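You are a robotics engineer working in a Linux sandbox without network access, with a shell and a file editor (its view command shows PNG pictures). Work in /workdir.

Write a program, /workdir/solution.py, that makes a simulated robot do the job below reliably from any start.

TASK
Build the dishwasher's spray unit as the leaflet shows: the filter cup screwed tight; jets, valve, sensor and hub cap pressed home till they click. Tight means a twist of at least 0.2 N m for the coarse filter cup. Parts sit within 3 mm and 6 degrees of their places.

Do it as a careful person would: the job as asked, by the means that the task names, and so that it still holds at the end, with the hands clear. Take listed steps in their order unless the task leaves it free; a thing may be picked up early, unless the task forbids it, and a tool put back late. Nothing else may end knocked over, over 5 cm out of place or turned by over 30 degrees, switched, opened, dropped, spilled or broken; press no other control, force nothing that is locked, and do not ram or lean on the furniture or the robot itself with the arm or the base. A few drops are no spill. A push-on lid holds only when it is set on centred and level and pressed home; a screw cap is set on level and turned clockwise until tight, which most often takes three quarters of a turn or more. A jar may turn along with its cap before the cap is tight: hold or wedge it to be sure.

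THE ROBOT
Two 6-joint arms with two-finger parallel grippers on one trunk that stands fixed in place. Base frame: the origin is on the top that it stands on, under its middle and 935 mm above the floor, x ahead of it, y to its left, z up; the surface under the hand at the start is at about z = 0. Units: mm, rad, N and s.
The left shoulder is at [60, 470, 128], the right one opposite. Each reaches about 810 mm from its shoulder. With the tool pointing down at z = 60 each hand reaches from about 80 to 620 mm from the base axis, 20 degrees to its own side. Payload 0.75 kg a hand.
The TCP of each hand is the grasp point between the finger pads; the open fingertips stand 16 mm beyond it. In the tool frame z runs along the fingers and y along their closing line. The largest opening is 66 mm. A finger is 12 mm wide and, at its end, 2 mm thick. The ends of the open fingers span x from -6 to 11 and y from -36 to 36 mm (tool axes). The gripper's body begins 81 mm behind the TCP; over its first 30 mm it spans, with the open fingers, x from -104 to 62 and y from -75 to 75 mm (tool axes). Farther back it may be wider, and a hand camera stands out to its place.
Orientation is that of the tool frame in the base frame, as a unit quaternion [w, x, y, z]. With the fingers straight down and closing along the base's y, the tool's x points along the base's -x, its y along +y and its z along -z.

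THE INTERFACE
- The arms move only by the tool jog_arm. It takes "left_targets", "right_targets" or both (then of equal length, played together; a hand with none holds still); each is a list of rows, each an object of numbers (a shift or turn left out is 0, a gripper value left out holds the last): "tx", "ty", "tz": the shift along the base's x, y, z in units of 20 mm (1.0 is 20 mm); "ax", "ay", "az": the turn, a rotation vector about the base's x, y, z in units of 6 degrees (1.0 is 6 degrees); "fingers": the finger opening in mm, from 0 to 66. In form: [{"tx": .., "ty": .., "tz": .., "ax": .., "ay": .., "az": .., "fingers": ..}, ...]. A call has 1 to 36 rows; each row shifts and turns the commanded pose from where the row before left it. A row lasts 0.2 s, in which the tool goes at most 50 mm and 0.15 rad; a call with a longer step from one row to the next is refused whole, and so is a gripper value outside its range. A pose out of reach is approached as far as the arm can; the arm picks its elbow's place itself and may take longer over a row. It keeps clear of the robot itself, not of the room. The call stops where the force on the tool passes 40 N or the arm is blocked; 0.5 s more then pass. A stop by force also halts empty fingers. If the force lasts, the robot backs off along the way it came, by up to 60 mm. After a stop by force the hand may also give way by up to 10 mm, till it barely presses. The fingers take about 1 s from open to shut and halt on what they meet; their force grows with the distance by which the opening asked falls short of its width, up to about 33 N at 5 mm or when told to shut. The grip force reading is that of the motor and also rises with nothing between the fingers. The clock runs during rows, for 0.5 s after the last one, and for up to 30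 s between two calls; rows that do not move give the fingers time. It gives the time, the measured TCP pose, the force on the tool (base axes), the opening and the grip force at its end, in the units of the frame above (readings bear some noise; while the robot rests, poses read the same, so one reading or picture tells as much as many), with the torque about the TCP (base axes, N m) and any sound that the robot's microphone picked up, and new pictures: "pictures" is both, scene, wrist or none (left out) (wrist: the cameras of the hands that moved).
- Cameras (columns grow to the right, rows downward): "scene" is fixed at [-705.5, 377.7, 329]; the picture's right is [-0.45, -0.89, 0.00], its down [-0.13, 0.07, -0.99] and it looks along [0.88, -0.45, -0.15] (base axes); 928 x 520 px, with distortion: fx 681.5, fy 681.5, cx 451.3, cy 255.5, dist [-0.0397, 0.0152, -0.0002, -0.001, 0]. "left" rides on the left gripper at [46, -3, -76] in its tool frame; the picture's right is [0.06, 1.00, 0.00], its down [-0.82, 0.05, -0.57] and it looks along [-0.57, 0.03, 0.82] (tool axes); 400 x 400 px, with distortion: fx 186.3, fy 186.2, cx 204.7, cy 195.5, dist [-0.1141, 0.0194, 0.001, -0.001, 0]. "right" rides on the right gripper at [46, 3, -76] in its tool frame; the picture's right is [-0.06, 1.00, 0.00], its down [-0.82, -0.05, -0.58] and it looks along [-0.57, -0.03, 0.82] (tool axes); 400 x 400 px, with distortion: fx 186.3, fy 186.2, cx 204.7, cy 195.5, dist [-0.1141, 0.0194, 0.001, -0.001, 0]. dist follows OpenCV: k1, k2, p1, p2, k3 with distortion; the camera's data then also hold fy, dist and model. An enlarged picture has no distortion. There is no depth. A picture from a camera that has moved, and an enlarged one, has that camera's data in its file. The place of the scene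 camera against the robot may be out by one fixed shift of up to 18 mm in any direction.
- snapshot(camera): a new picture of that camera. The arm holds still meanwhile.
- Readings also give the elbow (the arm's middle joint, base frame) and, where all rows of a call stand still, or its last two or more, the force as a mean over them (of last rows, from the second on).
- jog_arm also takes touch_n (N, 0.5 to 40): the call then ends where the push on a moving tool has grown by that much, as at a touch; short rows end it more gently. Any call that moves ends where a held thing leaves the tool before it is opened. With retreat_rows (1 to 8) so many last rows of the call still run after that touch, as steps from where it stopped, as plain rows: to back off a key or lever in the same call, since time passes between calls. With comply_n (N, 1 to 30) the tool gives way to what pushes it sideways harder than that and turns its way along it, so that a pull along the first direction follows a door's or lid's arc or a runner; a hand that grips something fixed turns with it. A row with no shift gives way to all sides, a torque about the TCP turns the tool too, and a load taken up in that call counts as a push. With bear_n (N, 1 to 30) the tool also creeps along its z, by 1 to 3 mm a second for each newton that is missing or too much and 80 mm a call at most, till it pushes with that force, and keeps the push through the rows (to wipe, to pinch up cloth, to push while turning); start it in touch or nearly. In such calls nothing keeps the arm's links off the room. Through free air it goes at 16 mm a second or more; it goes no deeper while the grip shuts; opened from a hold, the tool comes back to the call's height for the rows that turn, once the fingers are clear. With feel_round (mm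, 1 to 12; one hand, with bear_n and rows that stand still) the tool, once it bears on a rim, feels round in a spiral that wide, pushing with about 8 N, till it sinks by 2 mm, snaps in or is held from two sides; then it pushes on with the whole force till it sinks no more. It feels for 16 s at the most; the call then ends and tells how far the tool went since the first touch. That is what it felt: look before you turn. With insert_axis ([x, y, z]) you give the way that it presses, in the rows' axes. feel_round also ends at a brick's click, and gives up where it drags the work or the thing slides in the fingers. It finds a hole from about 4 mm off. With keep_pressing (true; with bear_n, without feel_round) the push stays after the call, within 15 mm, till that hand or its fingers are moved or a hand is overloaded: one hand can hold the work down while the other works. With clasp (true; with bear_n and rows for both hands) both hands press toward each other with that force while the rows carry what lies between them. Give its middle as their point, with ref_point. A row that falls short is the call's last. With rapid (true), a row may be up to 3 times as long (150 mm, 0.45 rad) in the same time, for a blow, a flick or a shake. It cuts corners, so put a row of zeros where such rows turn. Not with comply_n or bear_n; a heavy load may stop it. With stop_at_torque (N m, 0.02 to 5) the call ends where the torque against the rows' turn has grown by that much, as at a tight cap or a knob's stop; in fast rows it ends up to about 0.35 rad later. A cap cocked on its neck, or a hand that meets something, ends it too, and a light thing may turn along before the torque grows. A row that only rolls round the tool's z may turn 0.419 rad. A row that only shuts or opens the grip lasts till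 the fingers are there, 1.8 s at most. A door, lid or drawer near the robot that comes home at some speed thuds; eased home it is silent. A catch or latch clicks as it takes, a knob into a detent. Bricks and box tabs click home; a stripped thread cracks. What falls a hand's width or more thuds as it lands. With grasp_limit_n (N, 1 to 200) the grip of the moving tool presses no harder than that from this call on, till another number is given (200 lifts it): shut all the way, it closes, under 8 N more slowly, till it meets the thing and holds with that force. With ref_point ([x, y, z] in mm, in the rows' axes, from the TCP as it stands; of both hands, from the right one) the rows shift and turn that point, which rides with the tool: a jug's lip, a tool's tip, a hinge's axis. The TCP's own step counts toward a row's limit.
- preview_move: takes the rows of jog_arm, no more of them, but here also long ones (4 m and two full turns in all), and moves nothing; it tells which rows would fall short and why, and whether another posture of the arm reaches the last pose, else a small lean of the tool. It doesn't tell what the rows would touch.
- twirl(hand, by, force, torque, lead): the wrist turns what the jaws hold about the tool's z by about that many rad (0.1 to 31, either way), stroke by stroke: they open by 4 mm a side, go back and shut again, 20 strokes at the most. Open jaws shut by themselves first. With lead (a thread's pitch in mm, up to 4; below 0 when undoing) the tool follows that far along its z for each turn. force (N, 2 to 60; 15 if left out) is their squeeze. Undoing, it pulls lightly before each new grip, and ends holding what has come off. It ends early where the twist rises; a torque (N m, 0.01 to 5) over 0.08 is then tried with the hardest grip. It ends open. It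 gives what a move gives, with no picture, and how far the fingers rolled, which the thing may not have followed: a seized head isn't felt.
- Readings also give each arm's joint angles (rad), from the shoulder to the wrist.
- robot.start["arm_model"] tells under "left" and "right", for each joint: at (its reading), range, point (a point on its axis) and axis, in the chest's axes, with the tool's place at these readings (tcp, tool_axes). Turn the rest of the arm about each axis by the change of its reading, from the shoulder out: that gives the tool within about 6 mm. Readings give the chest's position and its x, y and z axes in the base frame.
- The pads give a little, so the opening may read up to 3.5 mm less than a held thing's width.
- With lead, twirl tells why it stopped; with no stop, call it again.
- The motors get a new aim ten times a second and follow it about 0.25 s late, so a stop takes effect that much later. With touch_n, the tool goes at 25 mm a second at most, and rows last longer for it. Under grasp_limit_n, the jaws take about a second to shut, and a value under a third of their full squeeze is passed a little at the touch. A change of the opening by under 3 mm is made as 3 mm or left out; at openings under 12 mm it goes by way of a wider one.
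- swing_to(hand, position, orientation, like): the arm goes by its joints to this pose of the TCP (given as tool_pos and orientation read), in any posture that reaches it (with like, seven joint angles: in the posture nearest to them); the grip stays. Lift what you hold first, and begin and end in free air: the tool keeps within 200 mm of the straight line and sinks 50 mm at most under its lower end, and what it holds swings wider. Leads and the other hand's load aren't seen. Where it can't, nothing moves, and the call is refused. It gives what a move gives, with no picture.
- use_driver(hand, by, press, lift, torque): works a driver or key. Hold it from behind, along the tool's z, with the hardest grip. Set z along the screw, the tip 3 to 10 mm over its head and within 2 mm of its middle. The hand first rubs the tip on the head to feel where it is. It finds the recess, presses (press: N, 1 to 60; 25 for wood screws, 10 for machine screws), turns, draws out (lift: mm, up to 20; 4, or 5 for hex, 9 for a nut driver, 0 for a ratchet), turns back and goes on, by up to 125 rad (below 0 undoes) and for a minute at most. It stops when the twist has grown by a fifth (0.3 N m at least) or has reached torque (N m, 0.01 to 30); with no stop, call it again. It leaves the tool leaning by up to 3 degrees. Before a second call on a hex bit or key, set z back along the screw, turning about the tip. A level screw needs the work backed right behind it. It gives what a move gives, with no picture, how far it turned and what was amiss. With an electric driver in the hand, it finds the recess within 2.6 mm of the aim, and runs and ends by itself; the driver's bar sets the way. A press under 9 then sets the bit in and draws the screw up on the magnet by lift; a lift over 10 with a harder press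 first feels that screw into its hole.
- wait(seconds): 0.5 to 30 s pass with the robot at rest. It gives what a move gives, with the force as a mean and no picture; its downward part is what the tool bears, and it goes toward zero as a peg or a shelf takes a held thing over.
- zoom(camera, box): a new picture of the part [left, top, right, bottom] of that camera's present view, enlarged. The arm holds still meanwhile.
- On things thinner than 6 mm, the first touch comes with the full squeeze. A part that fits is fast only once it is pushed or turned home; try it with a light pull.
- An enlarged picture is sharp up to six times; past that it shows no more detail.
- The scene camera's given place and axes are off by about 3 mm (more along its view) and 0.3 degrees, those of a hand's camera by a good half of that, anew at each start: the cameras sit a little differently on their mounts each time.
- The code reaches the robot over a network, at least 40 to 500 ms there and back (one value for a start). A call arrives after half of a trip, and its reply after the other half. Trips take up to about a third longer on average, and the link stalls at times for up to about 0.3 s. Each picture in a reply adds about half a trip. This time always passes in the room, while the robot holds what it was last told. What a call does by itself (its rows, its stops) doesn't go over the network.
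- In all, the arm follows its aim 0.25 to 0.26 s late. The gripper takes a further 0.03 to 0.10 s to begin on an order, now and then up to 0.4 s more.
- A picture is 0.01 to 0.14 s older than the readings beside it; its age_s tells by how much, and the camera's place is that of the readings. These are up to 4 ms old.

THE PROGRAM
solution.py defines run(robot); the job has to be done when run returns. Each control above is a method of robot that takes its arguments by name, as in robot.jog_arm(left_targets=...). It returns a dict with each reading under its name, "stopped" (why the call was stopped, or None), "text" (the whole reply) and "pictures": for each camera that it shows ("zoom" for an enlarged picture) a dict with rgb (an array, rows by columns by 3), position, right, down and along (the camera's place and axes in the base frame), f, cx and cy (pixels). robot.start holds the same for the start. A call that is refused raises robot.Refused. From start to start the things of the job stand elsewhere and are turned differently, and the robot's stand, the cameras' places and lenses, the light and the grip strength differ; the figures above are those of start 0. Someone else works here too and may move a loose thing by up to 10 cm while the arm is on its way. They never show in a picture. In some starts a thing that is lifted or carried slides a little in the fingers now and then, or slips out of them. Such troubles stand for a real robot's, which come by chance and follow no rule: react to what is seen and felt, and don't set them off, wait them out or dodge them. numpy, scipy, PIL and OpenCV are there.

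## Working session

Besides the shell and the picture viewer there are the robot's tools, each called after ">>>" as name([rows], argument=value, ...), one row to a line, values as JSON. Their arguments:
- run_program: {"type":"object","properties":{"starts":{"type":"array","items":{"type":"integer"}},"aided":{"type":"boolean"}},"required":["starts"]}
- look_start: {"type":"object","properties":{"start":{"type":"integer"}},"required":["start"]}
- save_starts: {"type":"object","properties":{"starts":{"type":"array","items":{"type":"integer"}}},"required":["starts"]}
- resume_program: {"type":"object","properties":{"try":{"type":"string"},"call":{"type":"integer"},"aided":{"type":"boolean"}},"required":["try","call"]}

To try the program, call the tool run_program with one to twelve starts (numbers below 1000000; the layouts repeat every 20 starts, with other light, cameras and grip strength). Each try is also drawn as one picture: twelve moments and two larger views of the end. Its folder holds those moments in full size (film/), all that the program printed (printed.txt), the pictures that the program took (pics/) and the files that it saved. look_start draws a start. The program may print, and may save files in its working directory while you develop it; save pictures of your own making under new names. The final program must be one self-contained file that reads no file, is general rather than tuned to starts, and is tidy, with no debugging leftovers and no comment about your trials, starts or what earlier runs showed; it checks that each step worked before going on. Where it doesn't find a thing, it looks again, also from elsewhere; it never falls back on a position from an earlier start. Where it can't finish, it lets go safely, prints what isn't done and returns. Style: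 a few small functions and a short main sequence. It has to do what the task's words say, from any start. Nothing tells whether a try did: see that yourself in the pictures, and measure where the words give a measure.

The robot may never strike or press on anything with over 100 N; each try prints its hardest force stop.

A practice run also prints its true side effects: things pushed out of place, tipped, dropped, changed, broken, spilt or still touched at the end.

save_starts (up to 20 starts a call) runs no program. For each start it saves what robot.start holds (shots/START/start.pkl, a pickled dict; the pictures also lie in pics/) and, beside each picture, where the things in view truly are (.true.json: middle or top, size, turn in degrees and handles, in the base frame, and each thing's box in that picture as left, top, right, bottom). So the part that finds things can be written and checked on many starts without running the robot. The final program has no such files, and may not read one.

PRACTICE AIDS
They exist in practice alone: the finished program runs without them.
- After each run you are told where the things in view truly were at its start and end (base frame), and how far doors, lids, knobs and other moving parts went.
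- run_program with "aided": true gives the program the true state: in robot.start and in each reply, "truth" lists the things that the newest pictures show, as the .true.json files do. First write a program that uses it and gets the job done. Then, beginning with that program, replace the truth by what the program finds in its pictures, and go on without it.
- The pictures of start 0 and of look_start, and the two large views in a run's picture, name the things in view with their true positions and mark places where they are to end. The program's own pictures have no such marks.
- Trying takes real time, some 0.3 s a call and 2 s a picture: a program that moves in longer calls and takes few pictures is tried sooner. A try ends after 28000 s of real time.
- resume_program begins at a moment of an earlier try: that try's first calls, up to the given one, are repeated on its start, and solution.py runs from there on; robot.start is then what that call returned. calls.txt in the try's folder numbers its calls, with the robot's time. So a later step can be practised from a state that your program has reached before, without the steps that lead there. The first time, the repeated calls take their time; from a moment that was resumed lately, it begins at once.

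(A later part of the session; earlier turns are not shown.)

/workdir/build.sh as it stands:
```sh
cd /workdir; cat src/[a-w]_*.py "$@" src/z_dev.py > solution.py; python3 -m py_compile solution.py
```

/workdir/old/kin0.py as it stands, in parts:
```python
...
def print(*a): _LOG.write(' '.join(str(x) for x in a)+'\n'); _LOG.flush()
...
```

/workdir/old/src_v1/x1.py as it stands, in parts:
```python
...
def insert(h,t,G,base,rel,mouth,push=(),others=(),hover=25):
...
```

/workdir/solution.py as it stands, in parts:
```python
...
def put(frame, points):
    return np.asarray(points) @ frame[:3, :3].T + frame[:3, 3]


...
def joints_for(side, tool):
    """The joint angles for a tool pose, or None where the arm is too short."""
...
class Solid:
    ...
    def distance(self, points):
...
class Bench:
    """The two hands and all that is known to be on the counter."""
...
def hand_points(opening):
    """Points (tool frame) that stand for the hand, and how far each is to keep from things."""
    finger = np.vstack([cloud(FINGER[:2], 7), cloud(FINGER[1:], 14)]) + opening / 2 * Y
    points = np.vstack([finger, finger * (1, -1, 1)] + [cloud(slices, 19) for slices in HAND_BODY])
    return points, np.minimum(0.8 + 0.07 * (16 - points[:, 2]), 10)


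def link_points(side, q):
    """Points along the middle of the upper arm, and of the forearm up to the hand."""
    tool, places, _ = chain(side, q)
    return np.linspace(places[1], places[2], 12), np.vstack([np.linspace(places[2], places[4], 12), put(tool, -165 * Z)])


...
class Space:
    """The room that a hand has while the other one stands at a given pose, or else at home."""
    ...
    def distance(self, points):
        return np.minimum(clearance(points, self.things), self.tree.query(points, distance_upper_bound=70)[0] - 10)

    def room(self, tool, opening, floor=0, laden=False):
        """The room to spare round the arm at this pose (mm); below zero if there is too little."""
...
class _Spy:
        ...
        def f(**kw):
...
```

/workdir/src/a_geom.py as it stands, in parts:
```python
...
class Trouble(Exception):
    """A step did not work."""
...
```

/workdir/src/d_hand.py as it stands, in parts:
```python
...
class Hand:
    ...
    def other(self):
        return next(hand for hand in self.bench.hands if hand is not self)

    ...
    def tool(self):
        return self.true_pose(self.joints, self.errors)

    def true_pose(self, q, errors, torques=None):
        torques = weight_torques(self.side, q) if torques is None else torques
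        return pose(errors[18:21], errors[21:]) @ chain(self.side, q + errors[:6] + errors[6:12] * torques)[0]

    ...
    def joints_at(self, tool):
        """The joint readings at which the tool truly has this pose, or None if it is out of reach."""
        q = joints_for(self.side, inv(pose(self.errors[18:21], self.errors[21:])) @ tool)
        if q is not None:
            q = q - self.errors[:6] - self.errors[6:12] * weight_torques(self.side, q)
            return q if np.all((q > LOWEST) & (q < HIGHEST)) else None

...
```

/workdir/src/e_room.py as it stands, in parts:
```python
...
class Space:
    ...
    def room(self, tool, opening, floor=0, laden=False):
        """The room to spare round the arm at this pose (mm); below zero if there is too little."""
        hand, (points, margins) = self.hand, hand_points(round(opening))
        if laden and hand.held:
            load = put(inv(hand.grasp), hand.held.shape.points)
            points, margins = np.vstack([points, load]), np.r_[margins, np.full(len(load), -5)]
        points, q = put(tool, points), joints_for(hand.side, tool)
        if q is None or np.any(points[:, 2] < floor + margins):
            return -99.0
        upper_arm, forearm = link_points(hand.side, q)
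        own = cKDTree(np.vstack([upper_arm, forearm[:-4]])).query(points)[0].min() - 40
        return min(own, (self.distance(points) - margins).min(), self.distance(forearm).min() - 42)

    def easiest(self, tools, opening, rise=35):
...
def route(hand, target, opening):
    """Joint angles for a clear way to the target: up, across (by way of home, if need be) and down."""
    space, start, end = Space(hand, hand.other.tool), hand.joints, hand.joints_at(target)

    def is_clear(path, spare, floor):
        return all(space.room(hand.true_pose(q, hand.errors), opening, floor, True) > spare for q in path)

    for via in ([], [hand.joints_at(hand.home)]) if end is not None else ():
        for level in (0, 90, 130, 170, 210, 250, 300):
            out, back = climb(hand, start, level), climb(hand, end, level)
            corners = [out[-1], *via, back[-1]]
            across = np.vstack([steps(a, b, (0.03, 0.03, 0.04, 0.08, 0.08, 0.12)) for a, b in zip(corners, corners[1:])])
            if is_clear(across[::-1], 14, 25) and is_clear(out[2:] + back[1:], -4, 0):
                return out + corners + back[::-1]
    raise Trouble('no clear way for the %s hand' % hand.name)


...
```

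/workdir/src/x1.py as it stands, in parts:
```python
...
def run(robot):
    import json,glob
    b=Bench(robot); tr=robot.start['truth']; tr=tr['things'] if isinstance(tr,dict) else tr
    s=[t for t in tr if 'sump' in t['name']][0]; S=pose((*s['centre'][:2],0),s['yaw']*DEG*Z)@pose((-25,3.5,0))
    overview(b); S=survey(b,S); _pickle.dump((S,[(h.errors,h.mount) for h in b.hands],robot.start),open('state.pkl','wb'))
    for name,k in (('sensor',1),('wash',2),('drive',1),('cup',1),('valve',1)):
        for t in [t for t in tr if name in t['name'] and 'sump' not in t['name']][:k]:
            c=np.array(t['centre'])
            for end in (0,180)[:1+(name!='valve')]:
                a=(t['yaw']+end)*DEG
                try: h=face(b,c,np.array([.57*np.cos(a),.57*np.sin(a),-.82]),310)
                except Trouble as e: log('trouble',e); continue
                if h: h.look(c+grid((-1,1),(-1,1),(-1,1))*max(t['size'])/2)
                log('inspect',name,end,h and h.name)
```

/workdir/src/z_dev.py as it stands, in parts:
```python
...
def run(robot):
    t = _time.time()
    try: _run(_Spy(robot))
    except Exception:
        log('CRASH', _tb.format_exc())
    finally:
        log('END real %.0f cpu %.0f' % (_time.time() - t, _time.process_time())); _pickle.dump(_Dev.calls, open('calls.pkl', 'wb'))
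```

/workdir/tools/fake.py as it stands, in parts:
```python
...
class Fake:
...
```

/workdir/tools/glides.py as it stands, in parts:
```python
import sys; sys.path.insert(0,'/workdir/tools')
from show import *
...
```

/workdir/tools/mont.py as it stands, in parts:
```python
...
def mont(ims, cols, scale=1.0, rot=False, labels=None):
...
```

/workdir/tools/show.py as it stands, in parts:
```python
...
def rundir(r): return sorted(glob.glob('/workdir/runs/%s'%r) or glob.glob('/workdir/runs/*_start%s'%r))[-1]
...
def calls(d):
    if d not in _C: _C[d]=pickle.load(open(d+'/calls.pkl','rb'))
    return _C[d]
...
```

```bash
cd /workdir && cat > tmp/t.py <<'EOF'
import sys; sys.path.insert(0,'/workdir/tools')
from fake import *
from solution import *
b=Bench(Fake(2)); h=b.hands[0]; sp=Space(h); T=h.tool
P,m=hand_points(66); print(len(P)); W=put(T,P); q=joints_for(h.side,T); u,f=link_points(h.side,q)
d=cKDTree(np.vstack([u,f[:-4]])).query(W)[0]; print(sp.room(T,66),d.min(),P[d.argmin()],(sp.distance(W)-m).min(),sp.distance(f))
EOF
python3 tmp/t.py
```

```text
826
11.147152996844113 51.14715299684411 [  32.   30. -140.] 50.0 [60. 60. 60. 60. 60. 60. 60. 60. 60. 60. 60. 60. 60.]
```

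```bash
cd /workdir && python3 - <<'EOF'
s=open('src/e_room.py').read()
s=s.replace('''        own = cKDTree(np.vstack([upper_arm, forearm[:-4]])).query(points)[0].min() - 40
        return min(own, (self.distance(points) - margins).min(), self.distance(forearm).min() - 42)
''','''        if cKDTree(np.vstack([upper_arm, forearm[:-5]])).query(points)[0].min() < 45:
            return -99.0
        return min((self.distance(points) - margins).min(), self.distance(forearm).min() - 42)
''')
open('src/e_room.py','w').write(s)
EOF
bash build.sh src/x1.py; for n in $(seq 0 19); do python3 tools/fake.py $n; echo $n $(grep -c skip tmp/log.txt) $(grep -i trouble tmp/log.txt | tail -1) $(tail -1 tmp/log.txt); done
```

```text
0 1 93 185.3 END real 4 cpu 5
1 0 92 181.2 END real 4 cpu 5
2 1 93 182.1 END real 4 cpu 4
3 1 94 186.0 END real 4 cpu 4
4 1 89 173.7 END real 4 cpu 4
5 1 95 189.5 END real 4 cpu 4
6 1 94 197.2 END real 4 cpu 4
7 1 91 176.3 END real 4 cpu 4
8 0 92 186.8 END real 4 cpu 4
9 1 89 169.7 END real 3 cpu 4
10 1 95 197.7 END real 4 cpu 4
11 1 76 141.2 trouble no clear way for the right hand 93 181.1 END real 4 cpu 4
12 1 85 161.9 END real 3 cpu 3
13 1 97 192.9 END real 4 cpu 4
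14 1 91 190.3 END real 4 cpu 4
15 1 solution.Trouble: no clear way for the left hand 66 121.8 END real 2 cpu 3
16 1 89 174.9 END real 3 cpu 4
17 1 89 176.1 END real 3 cpu 4
18 1 91 179.7 END real 3 cpu 4
19 1 94 193.0 END real 4 cpu 4
```

>>> run_program(starts=[9], aided=true)

```text
start 9: the program ran to its end; ended at 162 s after 89 calls; force stops 0; side effects: none; picture: runs/019_start9/film.png
truly, at the start (base frame, mm): dishwasher sump middle [261.0, -129.0, 67.0], turned -170.0 degrees; fine filter tube middle [381.0, -303.0, 23.0], turned 126.0 degrees; flat strainer middle [391.0, -450.0, 10.0], turned -85.0 degrees; hub seal middle [246.0, 265.0, 4.0], turned -94.0 degrees; bearing ring middle [239.0, -456.0, 5.0], turned -92.0 degrees; bare spray arm middle [508.0, -216.0, 9.0], turned -85.0 degrees; thrust ring middle [434.0, -175.0, 4.0], turned -50.0 degrees; drain check valve middle [226.0, 42.0, 12.0], turned -72.0 degrees; water sensor middle [308.0, 33.0, 10.0], turned -63.0 degrees; coarse filter cup middle [258.0, -392.0, 35.0], turned -90.0 degrees; wash jet middle [412.0, -115.0, 7.0], turned -153.0 degrees; wash jet middle [334.0, 157.0, 7.0], turned 23.0 degrees; wash jet middle [290.0, 333.0, 7.0], turned 113.0 degrees; drive jet middle [375.0, 0.0, 7.0], turned -176.0 degrees; wash jet middle [363.0, 48.0, 7.0], turned 51.0 degrees; wash jet middle [232.0, 115.0, 7.0], turned 68.0 degrees
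truly, at the end (base frame, mm): dishwasher sump middle [261.0, -129.0, 67.0], turned -170.0 degrees; fine filter tube middle [381.0, -303.0, 23.0], turned 126.0 degrees; flat strainer middle [391.0, -450.0, 10.0], turned -85.0 degrees; hub seal middle [246.0, 265.0, 4.0], turned -94.0 degrees; bearing ring middle [239.0, -456.0, 5.0], turned -92.0 degrees; bare spray arm middle [508.0, -216.0, 9.0], turned -85.0 degrees; thrust ring middle [434.0, -175.0, 4.0], turned -50.0 degrees; drain check valve middle [226.0, 42.0, 12.0], turned -72.0 degrees; water sensor middle [308.0, 33.0, 10.0], turned -63.0 degrees; coarse filter cup middle [258.0, -392.0, 35.0], turned -90.0 degrees; wash jet middle [412.0, -115.0, 7.0], turned -153.0 degrees; wash jet middle [334.0, 157.0, 7.0], turned 23.0 degrees; wash jet middle [290.0, 333.0, 7.0], turned 113.0 degrees; drive jet middle [375.0, 0.0, 7.0], turned -176.0 degrees; wash jet middle [363.0, 48.0, 7.0], turned 51.0 degrees; wash jet middle [232.0, 115.0, 7.0], turned 68.0 degrees
```

```bash
cd /workdir && ./lg "" 130; python3 tools/show.py k=0.5 '019*:' 1-200
```

```text
/workdir/runs/019_start9
 40 60.1 right 150 -25 0 [ 225.4 -152.6 214.6] 0.85 193 [ 9.1 4.5 1.3 -0.5 -2.7 2.4]
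 42 63.3 right 120 -45 0 [ 169.8 -131.1 191.1] 0.86 195 [ 5.9 11. 4.7 -0.3 -2.4 2.9]
 44 67.1 right 60 -25 0 [241.4 -96.3 214.6] 0.83 183 [ 9. 2.6 -0.5 -0.7 -2.2 2.1]
 46 70.5 right 10 -25 60 [ 245.6 -145.2 214.6] 0.90 152 [ 6.9 0.9 -2.6 -0.6 -2.1 1.8]
 48 73.3 right 0 0 0 [ 247.4 -156.3 217.6] 0.92 185 [ 8.9 0.4 -2.8 -0.8 -2.3 2. ]
 50 76.9 right -60 -5 0 [ 247.7 -132.2 219.4] 0.82 189 [ 8.9 0.9 -2.9 -0.6 -2.3 1.9]
 52 80.3 right -100 -30 0 [ 303. -168.3 210.4] 0.90 170 [ 5. -2.9 -8.3 -1.1 -2.1 1.6]
 54 83.7 right -150 -45 0 [ 260.2 -224.3 191.1] 0.87 168 [ 3.3 -4.1 -8.7 -1.7 -2.4 1.6]
 57 93.3 left 150 -25 0 [269.9 -91.8 214.6] 0.91 173 [ 9. -0.8 -0.4 0.9 -2.3 1.7]
 59 96.3 left 120 -45 0 [322.4 -63.7 191.1] 0.91 169 [ 4.6 2.4 -8.4 2.1 -1.6 1.4]
 61 100.1 left 60 -25 200 [238.7 49. 214.6] 0.89 56 [11.7 2.6 -4.9 0.3 -3.7 1.6]
 61 100.1 skip left 10
 63 103.9 left 0 0 80 [227.4 -30.2 217.6] 0.80 154 [10.4 2.8 2.6 0.7 -2.9 1.9]
 65 107.5 left -60 -5 120 [232.8 -8.2 219.4] 0.85 131 [14.8 2.7 2.9 0.4 -3.7 1.5]
 67 110.8 left -100 -30 100 [175.7 -45.7 210.4] 0.85 174 [11.3 -4.4 14.4 -0.7 -3.6 0.8]
 69 114.2 left -150 -45 0 [192.8 -71.6 191.1] 0.88 192 [ 2.1 -9. 11.1 -0.9 -2.7 -0.6]
 69 114.2 [-1. -0.5 -0.2 2.9 0.8 -1.3] [-1.9 1.6 1.6]
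 69 114.2 [-0.6 -0.1 0.1 1.9 0.9 0.9] [ 0.4 0.1 -2.2]
 71 119.7 inspect sensor 0 left
 74 129.4 inspect sensor 180 right
 74 129.4 inspect wash 0 None
 76 132.9 inspect wash 180 right
 79 140.6 inspect wash 0 left
 79 140.6 inspect wash 180 None
 79 140.6 inspect drive 0 None
 81 143.2 inspect drive 180 left
 84 150.6 inspect cup 0 right
 86 155.1 inspect cup 180 right
 89 161.7 inspect valve 0 left
 89 161.7 END real 104 cpu 5
```

View /workdir/tmp/a.png

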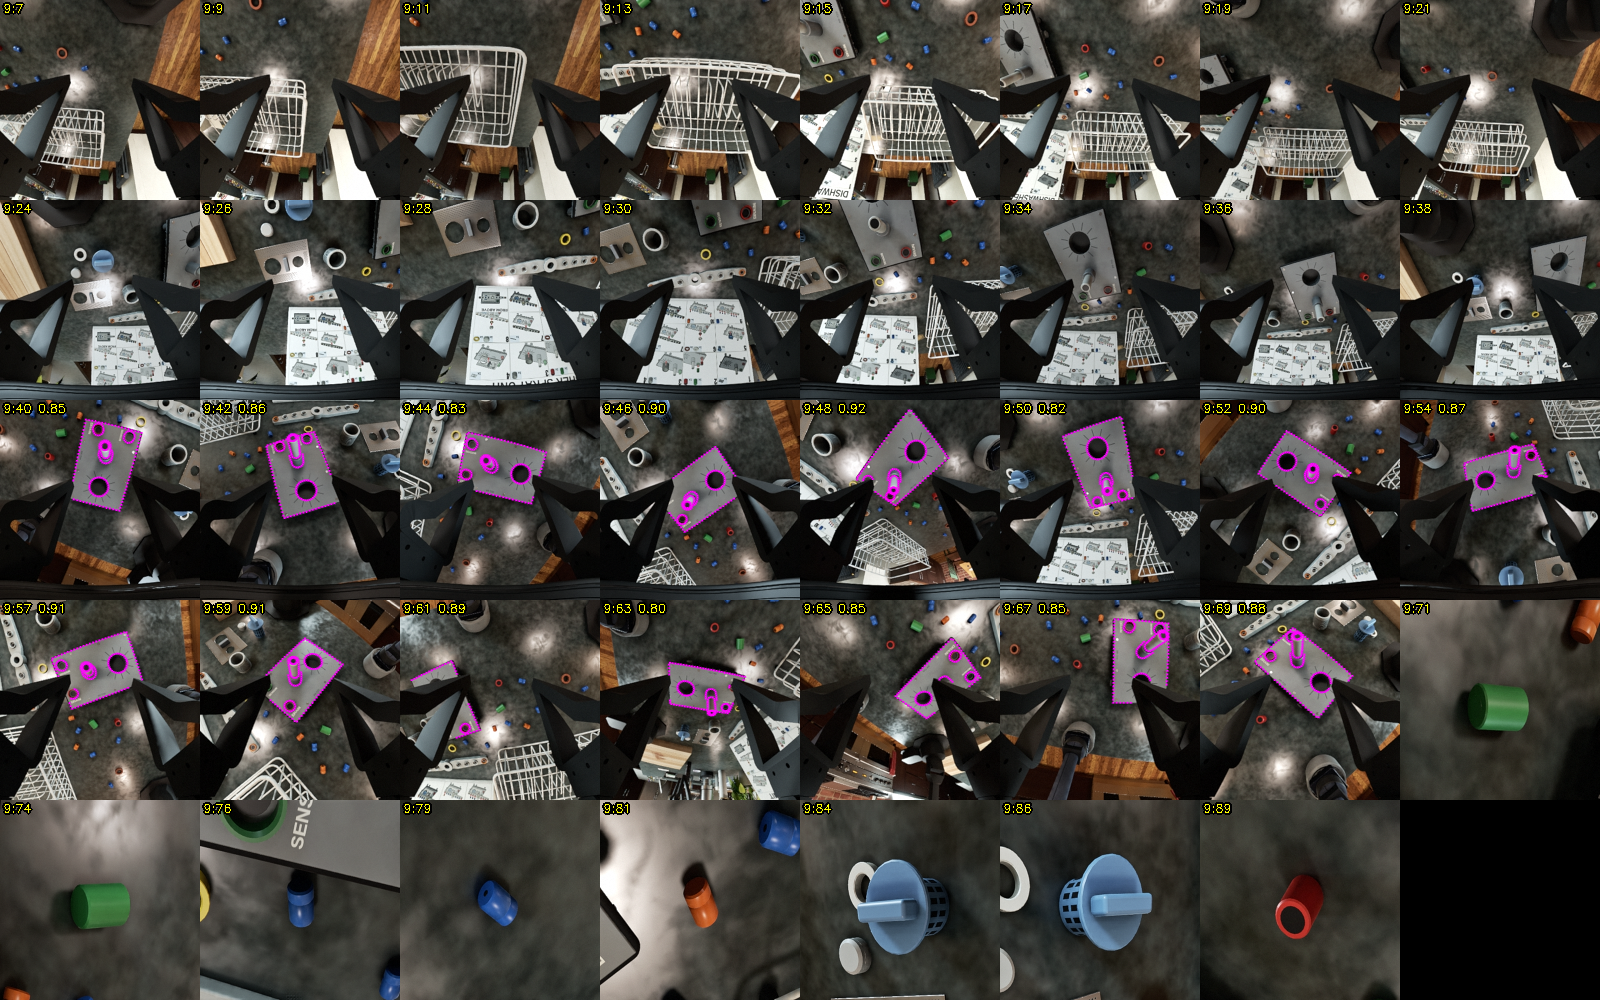

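```bash
cd /workdir && python3 - <<'EOF'
import cv2,numpy as np
ims=[cv2.resize((255*(cv2.imread('runs/019_start9/v%04d.png'%n)[120:300,110:290]/255.)**.6).astype(np.uint8),None,fx=1.7,fy=1.7,interpolation=cv2.INTER_CUBIC) for n in (71,74,76,79,81)]
cv2.imwrite('tmp/a.png',np.hstack(ims))
EOF
cat > tmp/t.py <<'EOF'
import sys; sys.path.insert(0,'/workdir/tools')
from fake import *
r=s.route
def route(h,T,o):
    try: return r(h,T,o)
    except s.Trouble:
        sp=s.Space(h,h.other.tool); print(h.name,h.joints,h.tool[:3,3],sp.room(h.tool,o),h.joints_at(T),T[:3,3],sp.room(T,o),[round(sp.room(h.true_pose(q,h.errors),o)) for q in np.linspace(h.joints,h.joints_at(T),12)] if h.joints_at(T) is not None else s.joints_for(h.side,T)); raise
s.route=route; s.STICTION*=0; s.GRIND*=0
for n in (11,15): s.run(Fake(n))
EOF
python3 tmp/t.py
```

```text
right [0.9 0.4 1.2 0.4 2.  2.4] [ 238.9 -104.3  200.8] 18.0 [ 2.2  0.2  1.6 -0.5  1.6 -1.6] [ -59.2 -119.1  174.2] 18.0 [18, 15, 10, 4, 2, 13, -14, -42, -30, -30, -3, 18]
left [ 1.3  0.7  0.6 -0.1  1.9 -1.1] [206.9 -16.  219.6] 18.0 [ 1.7  0.1  1.6 -0.5  1.6 -1.3] [105.3 103.7 210.4] 17.897713115516154 [18, 18, 18, 18, 18, 3, -18, -26, -31, -30, -8, 18]
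```

View /workdir/tmp/a.png

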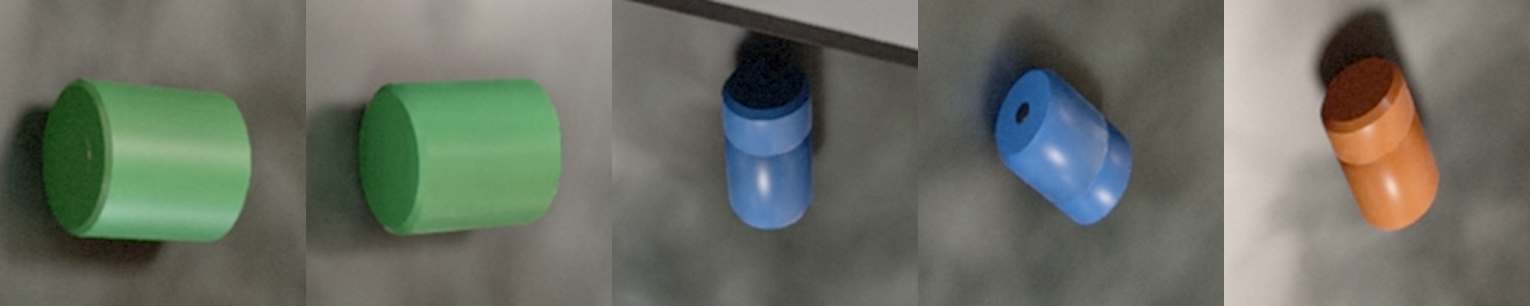

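```bash
cd /workdir && python3 - <<'EOF'
s=open('src/e_room.py').read()
s=s.replace("up, across (by way of home, if need be) and down","up, across (with the arm drawn in, if need be) and down")
s=s.replace('''    for via in ([], [hand.joints_at(hand.home)]) if end is not None else ():
''','''    if end is None:
        raise Trouble('out of reach')
    for via in [], [np.r_[q[0], hand.joints_at(hand.home)[1:5], q[5]] for q in (start, end)]:
''')
open('src/e_room.py','w').write(s)
s=open('src/x1.py').read()
s=s.replace("-.82]),310)","-.82]),300)")
open('src/x1.py','w').write(s)
import sys; sys.path.insert(0,'tools')
from show import *
ims=[]
for r in ('011','012','015','016'):
    d=rundir(r+'*')
    for n,c in enumerate(calls(d),1):
        w=c[2].get('view')
        if w and w['fits'] and w['fits'][0][0] in('sensor','wash jet','drive jet') and w['pic']['f']>400 and len(ims)<15: ims.append(cv2.resize(cv2.imread(d+'/v%04d.png'%n),(320,320),interpolation=cv2.INTER_AREA))
cv2.imwrite('tmp/a.png',mont(ims,5))
EOF
bash build.sh src/x1.py; for n in 11 15; do python3 tools/fake.py $n; echo $n $(grep -i trouble tmp/log.txt | tail -1) $(tail -1 tmp/log.txt); done
```

```text
11 97 206.3 END real 4 cpu 5
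15 95 200.3 END real 4 cpu 5
```

View /workdir/tmp/a.png

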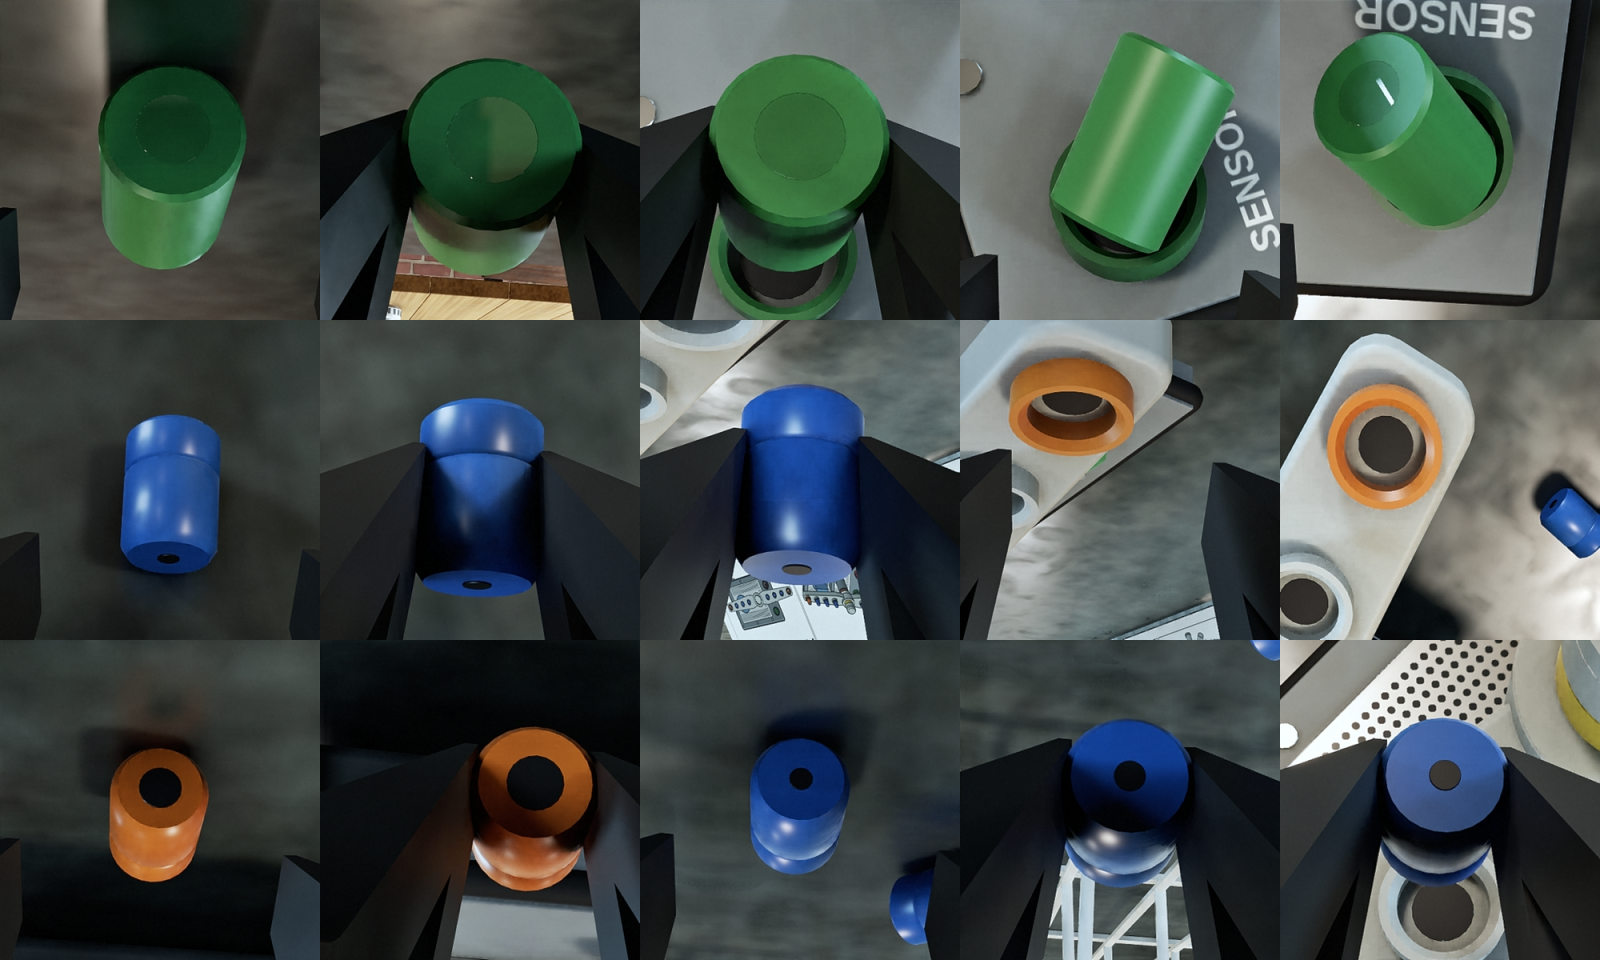

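>>> run_program(starts=[1,2,3,4,8,10,11,14,17], aided=true)

```text
start 1: the program ran to its end; ended at 195 s after 93 calls; force stops 0; side effects: none; picture: runs/020_start1/film.png
truly, at the start (base frame, mm): dishwasher sump middle [252.0, -54.0, 67.0], turned -178.0 degrees; fine filter tube middle [410.0, -244.0, 23.0], turned -7.0 degrees; flat strainer middle [393.0, -444.0, 10.0], turned -89.0 degrees; hub seal middle [402.0, -65.0, 4.0], turned -161.0 degrees; bearing ring middle [238.0, -473.0, 5.0], turned -75.0 degrees; bare spray arm middle [503.0, -229.0, 9.0], turned -88.0 degrees; thrust ring middle [245.0, -202.0, 4.0], turned -140.0 degrees; drain check valve middle [220.0, 76.0, 12.0], turned -95.0 degrees; water sensor middle [317.0, 128.0, 10.0], turned 142.0 degrees; coarse filter cup middle [259.0, -327.0, 26.0], turned 80.0 degrees; wash jet middle [66.0, 32.0, 7.0], turned -75.0 degrees; wash jet middle [387.0, 64.0, 7.0], turned 77.0 degrees; wash jet middle [182.0, 125.0, 7.0], turned 135.0 degrees; drive jet middle [296.0, 57.0, 7.0], turned 160.0 degrees; wash jet middle [380.0, 207.0, 7.0], turned -58.0 degrees; wash jet middle [372.0, 148.0, 7.0], turned 143.0 degrees
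truly, at the end (base frame, mm): dishwasher sump middle [252.0, -54.0, 67.0], turned -178.0 degrees; fine filter tube middle [410.0, -244.0, 23.0], turned -7.0 degrees; flat strainer middle [393.0, -444.0, 10.0], turned -89.0 degrees; hub seal middle [402.0, -65.0, 4.0], turned -161.0 degrees; bearing ring middle [238.0, -473.0, 5.0], turned -75.0 degrees; bare spray arm middle [503.0, -229.0, 9.0], turned -88.0 degrees; thrust ring middle [245.0, -202.0, 4.0], turned -140.0 degrees; drain check valve middle [220.0, 76.0, 12.0], turned -95.0 degrees; water sensor middle [317.0, 128.0, 10.0], turned 142.0 degrees; coarse filter cup middle [259.0, -327.0, 26.0], turned 80.0 degrees; wash jet middle [66.0, 32.0, 7.0], turned -75.0 degrees; wash jet middle [387.0, 64.0, 7.0], turned 77.0 degrees; wash jet middle [182.0, 125.0, 7.0], turned 135.0 degrees; drive jet middle [296.0, 57.0, 7.0], turned 160.0 degrees; wash jet middle [380.0, 207.0, 7.0], turned -58.0 degrees; wash jet middle [372.0, 148.0, 7.0], turned 143.0 degrees

start 2: the program ran to its end; ended at 203 s after 97 calls; force stops 0; side effects: none; picture: runs/020_start2/film.png
truly, at the start (base frame, mm): dishwasher sump middle [253.0, -112.0, 67.0], turned -135.0 degrees; fine filter tube middle [257.0, -306.0, 23.0], turned -59.0 degrees; flat strainer middle [394.0, -422.0, 10.0], turned -91.0 degrees; hub seal middle [366.0, 104.0, 4.0], turned -3.0 degrees; bearing ring middle [243.0, -488.0, 5.0], turned -92.0 degrees; bare spray arm middle [499.0, -223.0, 9.0], turned -89.0 degrees; drain check valve middle [228.0, 69.0, 12.0], turned -97.0 degrees; water sensor middle [431.0, -135.0, 10.0], turned -44.0 degrees; coarse filter cup middle [287.0, -403.0, 35.0], turned -90.0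 degrees; wash jet middle [256.0, 174.0, 7.0], turned -62.0 degrees; wash jet middle [352.0, 323.0, 7.0], turned -7.0 degrees; wash jet middle [122.0, 295.0, 7.0], turned -153.0 degrees; drive jet middle [356.0, 154.0, 7.0], turned 81.0 degrees; wash jet middle [274.0, 360.0, 7.0], turned 5.0 degrees; wash jet middle [275.0, 103.0, 7.0], turned 48.0 degrees; wash jet middle [312.0, 238.0, 7.0], turned -93.0 degrees
truly, at the end (base frame, mm): dishwasher sump middle [253.0, -112.0, 67.0], turned -135.0 degrees; fine filter tube middle [257.0, -306.0, 23.0], turned -59.0 degrees; flat strainer middle [394.0, -422.0, 10.0], turned -91.0 degrees; bearing ring middle [243.0, -488.0, 5.0], turned -92.0 degrees; bare spray arm middle [499.0, -223.0, 9.0], turned -89.0 degrees; thrust ring middle [496.0, -468.0, 4.0], turned 159.0 degrees; drain check valve middle [228.0, 69.0, 12.0], turned -97.0 degrees; water sensor middle [431.0, -135.0, 10.0], turned -44.0 degrees; coarse filter cup middle [287.0, -403.0, 35.0], turned -90.0 degrees; wash jet middle [256.0, 174.0, 7.0], turned -62.0 degrees; wash jet middle [275.0, 103.0, 7.0], turned 48.0 degrees; hub cap middle [296.0, -465.0, 8.0], turned -90.0 degrees; dish rack middle [600.0, 200.0, 62.0], turned 90.0 degrees; spray unit leaflet middle [670.0, -293.0, 133.0], turned -96.0 degrees

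start 3: the program ran to its end; ended at 188 s after 95 calls; force stops 0; side effects: none; picture: runs/020_start3/film.png
truly, at the start (base frame, mm): dishwasher sump middle [294.0, -103.0, 67.0], turned 127.0 degrees; fine filter tube middle [236.0, -299.0, 23.0], turned 176.0 degrees; flat strainer middle [389.0, -432.0, 10.0], turned -87.0 degrees; hub seal middle [252.0, 237.0, 4.0], turned 28.0 degrees; bearing ring middle [230.0, -397.0, 5.0], turned -81.0 degrees; bare spray arm middle [493.0, -230.0, 9.0], turned -91.0 degrees; thrust ring middle [311.0, -285.0, 4.0], turned -99.0 degrees; drain check valve middle [230.0, 63.0, 12.0], turned -95.0 degrees; water sensor middle [303.0, 141.0, 10.0], turned 40.0 degrees; coarse filter cup middle [417.0, -307.0, 26.0], turned -81.0 degrees; wash jet middle [454.0, -33.0, 7.0], turned -9.0 degrees; wash jet middle [351.0, 157.0, 7.0], turned 60.0 degrees; wash jet middle [275.0, 314.0, 7.0], turned 7.0 degrees; drive jet middle [254.0, 115.0, 7.0], turned -118.0 degrees; wash jet middle [399.0, 61.0, 7.0], turned -83.0 degrees; wash jet middle [307.0, 183.0, 7.0], turned 0.0 degrees
truly, at the end (base frame, mm): dishwasher sump middle [294.0, -103.0, 67.0], turned 127.0 degrees; fine filter tube middle [236.0, -299.0, 23.0], turned 176.0 degrees; flat strainer middle [389.0, -432.0, 10.0], turned -87.0 degrees; hub seal middle [252.0, 237.0, 4.0], turned 28.0 degrees; bearing ring middle [230.0, -397.0, 5.0], turned -81.0 degrees; bare spray arm middle [493.0, -230.0, 9.0], turned -91.0 degrees; thrust ring middle [311.0, -285.0, 4.0], turned -99.0 degrees; drain check valve middle [230.0, 63.0, 12.0], turned -95.0 degrees; water sensor middle [303.0, 141.0, 10.0], turned 40.0 degrees; coarse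 filter cup middle [417.0, -307.0, 26.0], turned -81.0 degrees; wash jet middle [454.0, -33.0, 7.0], turned -9.0 degrees; wash jet middle [351.0, 157.0, 7.0], turned 60.0 degrees; wash jet middle [275.0, 314.0, 7.0], turned 7.0 degrees; drive jet middle [254.0, 115.0, 7.0], turned -118.0 degrees; wash jet middle [399.0, 61.0, 7.0], turned -83.0 degrees; wash jet middle [307.0, 183.0, 7.0], turned 0.0 degrees

start 4: the program ran to its end; ended at 182 s after 89 calls; force stops 0; side effects: none; picture: runs/020_start4/film.png
truly, at the start (base frame, mm): dishwasher sump middle [274.0, -113.0, 67.0], turned -89.0 degrees; fine filter tube middle [416.0, -303.0, 23.0], turned 115.0 degrees; flat strainer middle [407.0, -478.0, 10.0], turned -80.0 degrees; hub seal middle [336.0, 255.0, 4.0], turned 172.0 degrees; bearing ring middle [235.0, -463.0, 5.0], turned -86.0 degrees; bare spray arm middle [523.0, -257.0, 9.0], turned -91.0 degrees; thrust ring middle [346.0, -311.0, 4.0], turned 73.0 degrees; drain check valve middle [226.0, 105.0, 12.0], turned -76.0 degrees; water sensor middle [351.0, 73.0, 10.0], turned 177.0 degrees; coarse filter cup middle [265.0, -348.0, 26.0], turned 51.0 degrees; wash jet middle [462.0, -41.0, 7.0], turned 11.0 degrees; wash jet middle [306.0, 66.0, 7.0], turned 115.0 degrees; wash jet middle [275.0, 105.0, 7.0], turned -6.0 degrees; drive jet middle [303.0, 174.0, 7.0], turned 19.0 degrees; wash jet middle [343.0, 163.0, 7.0], turned 65.0 degrees; wash jet middle [457.0, -158.0, 7.0], turned 140.0 degrees
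truly, at the end (base frame, mm): dishwasher sump middle [274.0, -113.0, 67.0], turned -89.0 degrees; fine filter tube middle [416.0, -303.0, 23.0], turned 115.0 degrees; flat strainer middle [407.0, -478.0, 10.0], turned -80.0 degrees; hub seal middle [336.0, 255.0, 4.0], turned 172.0 degrees; bearing ring middle [235.0, -463.0, 5.0], turned -86.0 degrees; bare spray arm middle [523.0, -257.0, 9.0], turned -91.0 degrees; thrust ring middle [346.0, -311.0, 4.0], turned 73.0 degrees; drain check valve middle [226.0, 105.0, 12.0], turned -76.0 degrees; water sensor middle [351.0, 73.0, 10.0], turned 177.0 degrees; coarse filter cup middle [265.0, -348.0, 26.0], turned 51.0 degrees; wash jet middle [462.0, -41.0, 7.0], turned 11.0 degrees; wash jet middle [306.0, 66.0, 7.0], turned 115.0 degrees; wash jet middle [275.0, 105.0, 7.0], turned -6.0 degrees; drive jet middle [303.0, 174.0, 7.0], turned 19.0 degrees; wash jet middle [343.0, 163.0, 7.0], turned 65.0 degrees; wash jet middle [457.0, -158.0, 7.0], turned 140.0 degrees

start 8: the program ran to its end; ended at 177 s after 91 calls; force stops 0; side effects: none; picture: runs/020_start8/film.png
truly, at the start (base frame, mm): dishwasher sump middle [248.0, -79.0, 67.0], turned -104.0 degrees; fine filter tube middle [326.0, -269.0, 23.0], turned 126.0 degrees; flat strainer middle [373.0, -462.0, 10.0], turned -73.0 degrees; hub seal middle [402.0, 326.0, 4.0], turned 49.0 degrees; bearing ring middle [233.0, -489.0, 5.0], turned -141.0 degrees; bare spray arm middle [493.0, -230.0, 9.0], turned -91.0 degrees; thrust ring middle [413.0, -248.0, 4.0], turned -33.0 degrees; drain check valve middle [222.0, 78.0, 12.0], turned -98.0 degrees; water sensor middle [283.0, 224.0, 10.0], turned 104.0 degrees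; coarse filter cup middle [266.0, -275.0, 26.0], turned -13.0 degrees; wash jet middle [297.0, 299.0, 7.0], turned 137.0 degrees; wash jet middle [362.0, 146.0, 7.0], turned 26.0 degrees; drive jet middle [266.0, 132.0, 7.0], turned 163.0 degrees; wash jet middle [379.0, 9.0, 7.0], turned 151.0 degrees; wash jet middle [392.0, 243.0, 7.0], turned -144.0 degrees; wash jet middle [408.0, -147.0, 7.0], turned -33.0 degrees
truly, at the end (base frame, mm): dishwasher sump middle [248.0, -79.0, 67.0], turned -104.0 degrees; fine filter tube middle [326.0, -269.0, 23.0], turned 126.0 degrees; flat strainer middle [373.0, -462.0, 10.0], turned -73.0 degrees; hub seal middle [402.0, 326.0, 4.0], turned 49.0 degrees; bearing ring middle [233.0, -489.0, 5.0], turned -141.0 degrees; bare spray arm middle [493.0, -230.0, 9.0], turned -91.0 degrees; thrust ring middle [413.0, -248.0, 4.0], turned -33.0 degrees; drain check valve middle [222.0, 78.0, 12.0], turned -98.0 degrees; water sensor middle [283.0, 224.0, 10.0], turned 104.0 degrees; coarse filter cup middle [266.0, -275.0, 26.0], turned -13.0 degrees; wash jet middle [63.0, -40.0, 7.0], turned -77.0 degrees; wash jet middle [297.0, 299.0, 7.0], turned 137.0 degrees; wash jet middle [362.0, 146.0, 7.0], turned 26.0 degrees; drive jet middle [266.0, 132.0, 7.0], turned 163.0 degrees; wash jet middle [379.0, 9.0, 7.0], turned 151.0 degrees; wash jet middle [392.0, 243.0, 7.0], turned -144.0 degrees

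start 10: the program ran to its end; ended at 200 s after 95 calls; force stops 0; side effects: none; picture: runs/020_start10/film.png
truly, at the start (base frame, mm): dishwasher sump middle [247.0, -134.0, 67.0], turned 3.0 degrees; fine filter tube middle [332.0, -273.0, 23.0], turned -89.0 degrees; flat strainer middle [376.0, -434.0, 10.0], turned -96.0 degrees; hub seal middle [244.0, 228.0, 4.0], turned 147.0 degrees; bearing ring middle [257.0, -452.0, 5.0], turned -99.0 degrees; bare spray arm middle [505.0, -312.0, 9.0], turned -90.0 degrees; thrust ring middle [444.0, -134.0, 4.0], turned 55.0 degrees; drain check valve middle [228.0, 75.0, 12.0], turned -90.0 degrees; water sensor middle [334.0, 103.0, 10.0], turned 48.0 degrees; coarse filter cup middle [241.0, -336.0, 26.0], turned -127.0 degrees; wash jet middle [166.0, 17.0, 7.0], turned 42.0 degrees; wash jet middle [288.0, -23.0, 7.0], turned 10.0 degrees; wash jet middle [46.0, 130.0, 7.0], turned 134.0 degrees; drive jet middle [349.0, 184.0, 7.0], turned -124.0 degrees; wash jet middle [247.0, 33.0, 7.0], turned 80.0 degrees; wash jet middle [321.0, 19.0, 7.0], turned -59.0 degrees
truly, at the end (base frame, mm): dishwasher sump middle [247.0, -134.0, 67.0], turned 3.0 degrees; fine filter tube middle [332.0, -273.0, 23.0], turned -89.0 degrees; flat strainer middle [376.0, -434.0, 10.0], turned -96.0 degrees; hub seal middle [244.0, 228.0, 4.0], turned 147.0 degrees; bearing ring middle [257.0, -452.0, 5.0], turned -99.0 degrees; bare spray arm middle [505.0, -312.0, 9.0], turned -90.0 degrees; thrust ring middle [444.0, -134.0, 4.0], turned 55.0 degrees; drain check valve middle [228.0, 75.0, 12.0], turned -90.0 degrees; water sensor middle [334.0, 103.0, 10.0], turned 48.0 degrees; coarse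 filter cup middle [241.0, -336.0, 26.0], turned -127.0 degrees; wash jet middle [166.0, 17.0, 7.0], turned 42.0 degrees; wash jet middle [288.0, -23.0, 7.0], turned 10.0 degrees; wash jet middle [46.0, 130.0, 7.0], turned 134.0 degrees; drive jet middle [349.0, 184.0, 7.0], turned -124.0 degrees; wash jet middle [247.0, 33.0, 7.0], turned 80.0 degrees; wash jet middle [321.0, 19.0, 7.0], turned -59.0 degrees

start 11: the program ran to its end; ended at 233 s after 97 calls; force stops 0; side effects: none; picture: runs/020_start11/film.png
truly, at the start (base frame, mm): dishwasher sump middle [286.0, -87.0, 67.0], turned -89.0 degrees; fine filter tube middle [243.0, -330.0, 23.0], turned -77.0 degrees; flat strainer middle [409.0, -468.0, 10.0], turned -93.0 degrees; hub seal middle [369.0, 95.0, 4.0], turned -164.0 degrees; bearing ring middle [284.0, -246.0, 5.0], turned -176.0 degrees; bare spray arm middle [537.0, -245.0, 9.0], turned -91.0 degrees; thrust ring middle [431.0, -199.0, 4.0], turned -105.0 degrees; drain check valve middle [221.0, 74.0, 12.0], turned -70.0 degrees; water sensor middle [352.0, 220.0, 10.0], turned 59.0 degrees; coarse filter cup middle [213.0, -428.0, 26.0], turned -157.0 degrees; wash jet middle [104.0, -76.0, 7.0], turned -172.0 degrees; wash jet middle [262.0, 153.0, 7.0], turned 74.0 degrees; wash jet middle [110.0, 86.0, 7.0], turned -134.0 degrees; drive jet middle [268.0, 58.0, 7.0], turned 71.0 degrees; wash jet middle [398.0, 197.0, 7.0], turned -132.0 degrees; wash jet middle [267.0, 349.0, 7.0], turned -53.0 degrees
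truly, at the end (base frame, mm): dishwasher sump middle [286.0, -87.0, 67.0], turned -89.0 degrees; fine filter tube middle [243.0, -330.0, 23.0], turned -77.0 degrees; flat strainer middle [409.0, -468.0, 10.0], turned -93.0 degrees; hub seal middle [369.0, 95.0, 4.0], turned -164.0 degrees; bearing ring middle [284.0, -246.0, 5.0], turned -176.0 degrees; bare spray arm middle [537.0, -245.0, 9.0], turned -91.0 degrees; thrust ring middle [431.0, -199.0, 4.0], turned -105.0 degrees; drain check valve middle [221.0, 74.0, 12.0], turned -70.0 degrees; water sensor middle [352.0, 220.0, 10.0], turned 59.0 degrees; coarse filter cup middle [213.0, -428.0, 26.0], turned -157.0 degrees; wash jet middle [104.0, -76.0, 7.0], turned -172.0 degrees; wash jet middle [262.0, 153.0, 7.0], turned 74.0 degrees; wash jet middle [110.0, 86.0, 7.0], turned -134.0 degrees; drive jet middle [268.0, 58.0, 7.0], turned 71.0 degrees; wash jet middle [398.0, 197.0, 7.0], turned -132.0 degrees; wash jet middle [267.0, 349.0, 7.0], turned -53.0 degrees

start 14: the program ran to its end; ended at 194 s after 89 calls; force stops 0; side effects: none; picture: runs/020_start14/film.png
truly, at the start (base frame, mm): dishwasher sump middle [235.0, -102.0, 67.0], turned 93.0 degrees; fine filter tube middle [269.0, -285.0, 23.0], turned 13.0 degrees; flat strainer middle [389.0, -432.0, 10.0], turned -87.0 degrees; hub seal middle [397.0, 242.0, 4.0], turned 39.0 degrees; bearing ring middle [233.0, -480.0, 5.0], turned -90.0 degrees; bare spray arm middle [498.0, -208.0, 9.0], turned -87.0 degrees; thrust ring middle [284.0, -476.0, 4.0], turned 158.0 degrees; drain check valve middle [229.0, 108.0, 12.0], turned -63.0 degrees; water sensor middle [386.0, -248.0, 10.0], turned 165.0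 degrees; coarse filter cup middle [255.0, -369.0, 35.0], turned -112.0 degrees; wash jet middle [320.0, 50.0, 7.0], turned -141.0 degrees; wash jet middle [353.0, 89.0, 7.0], turned 176.0 degrees; wash jet middle [173.0, 40.0, 7.0], turned 136.0 degrees; drive jet middle [328.0, 233.0, 7.0], turned -51.0 degrees; wash jet middle [364.0, 149.0, 7.0], turned -89.0 degrees; wash jet middle [376.0, -30.0, 7.0], turned -32.0 degrees
truly, at the end (base frame, mm): dishwasher sump middle [235.0, -102.0, 67.0], turned 93.0 degrees; fine filter tube middle [269.0, -285.0, 23.0], turned 13.0 degrees; flat strainer middle [389.0, -432.0, 10.0], turned -87.0 degrees; hub seal middle [397.0, 242.0, 4.0], turned 39.0 degrees; bearing ring middle [233.0, -480.0, 5.0], turned -90.0 degrees; bare spray arm middle [498.0, -208.0, 9.0], turned -87.0 degrees; thrust ring middle [284.0, -476.0, 4.0], turned 158.0 degrees; drain check valve middle [229.0, 108.0, 12.0], turned -63.0 degrees; water sensor middle [386.0, -248.0, 10.0], turned 165.0 degrees; coarse filter cup middle [255.0, -369.0, 35.0], turned -112.0 degrees; wash jet middle [320.0, 50.0, 7.0], turned -141.0 degrees; wash jet middle [353.0, 89.0, 7.0], turned 176.0 degrees; wash jet middle [173.0, 40.0, 7.0], turned 136.0 degrees; wash jet middle [364.0, 149.0, 7.0], turned -89.0 degrees; wash jet middle [376.0, -30.0, 7.0], turned -32.0 degrees; wash jet middle [365.0, 6.0, 7.0], turned -168.0 degrees

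start 17: the program ran to its end; ended at 186 s after 89 calls; force stops 0; side effects: none; picture: runs/020_start17/film.png
truly, at the start (base frame, mm): dishwasher sump middle [269.0, -121.0, 67.0], turned -75.0 degrees; fine filter tube middle [299.0, -302.0, 23.0], turned -68.0 degrees; flat strainer middle [397.0, -462.0, 10.0], turned 178.0 degrees; hub seal middle [392.0, 43.0, 4.0], turned -176.0 degrees; bearing ring middle [249.0, -469.0, 5.0], turned -88.0 degrees; bare spray arm middle [495.0, -204.0, 9.0], turned -85.0 degrees; thrust ring middle [335.0, 44.0, 4.0], turned 4.0 degrees; drain check valve middle [229.0, 120.0, 12.0], turned -74.0 degrees; water sensor middle [282.0, 61.0, 10.0], turned -134.0 degrees; coarse filter cup middle [243.0, -394.0, 35.0], turned -67.0 degrees; wash jet middle [266.0, 127.0, 7.0], turned 0.0 degrees; wash jet middle [260.0, 330.0, 7.0], turned 119.0 degrees; wash jet middle [166.0, 46.0, 7.0], turned 101.0 degrees; drive jet middle [372.0, 94.0, 7.0], turned 151.0 degrees; wash jet middle [245.0, 173.0, 7.0], turned 60.0 degrees; wash jet middle [396.0, 144.0, 7.0], turned 60.0 degrees
truly, at the end (base frame, mm): dishwasher sump middle [269.0, -121.0, 67.0], turned -75.0 degrees; fine filter tube middle [299.0, -302.0, 23.0], turned -68.0 degrees; flat strainer middle [397.0, -462.0, 10.0], turned 178.0 degrees; hub seal middle [392.0, 43.0, 4.0], turned -176.0 degrees; bearing ring middle [249.0, -469.0, 5.0], turned -88.0 degrees; bare spray arm middle [495.0, -204.0, 9.0], turned -85.0 degrees; thrust ring middle [335.0, 44.0, 4.0], turned 4.0 degrees; drain check valve middle [229.0, 120.0, 12.0], turned -74.0 degrees; water sensor middle [282.0, 61.0, 10.0], turned -134.0 degrees; coarse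 filter cup middle [243.0, -394.0, 35.0], turned -67.0 degrees; wash jet middle [266.0, 127.0, 7.0], turned 0.0 degrees; wash jet middle [260.0, 330.0, 7.0], turned 119.0 degrees; wash jet middle [166.0, 46.0, 7.0], turned 101.0 degrees; drive jet middle [372.0, 94.0, 7.0], turned 151.0 degrees; wash jet middle [245.0, 173.0, 7.0], turned 60.0 degrees; wash jet middle [396.0, 144.0, 7.0], turned 60.0 degrees
```

```bash
cd /workdir; grep -E "END|trouble|  \* |Trouble:" runs/020*/log.txt | cut -c5-200
```

```text
/020_start1/log.txt:  93  194.4 END real 141 cpu 6
/020_start10/log.txt:  95  200.0 END real 153 cpu 6
/020_start11/log.txt:  97  232.4 END real 159 cpu 6
/020_start14/log.txt:  89  193.9 END real 133 cpu 6
/020_start17/log.txt:  89  185.3 END real 136 cpu 6
/020_start2/log.txt:  97  203.1 END real 149 cpu 6
/020_start3/log.txt:  95  188.3 END real 133 cpu 6
/020_start4/log.txt:  89  181.7 END real 137 cpu 6
/020_start8/log.txt:  91  176.4 END real 129 cpu 6
```

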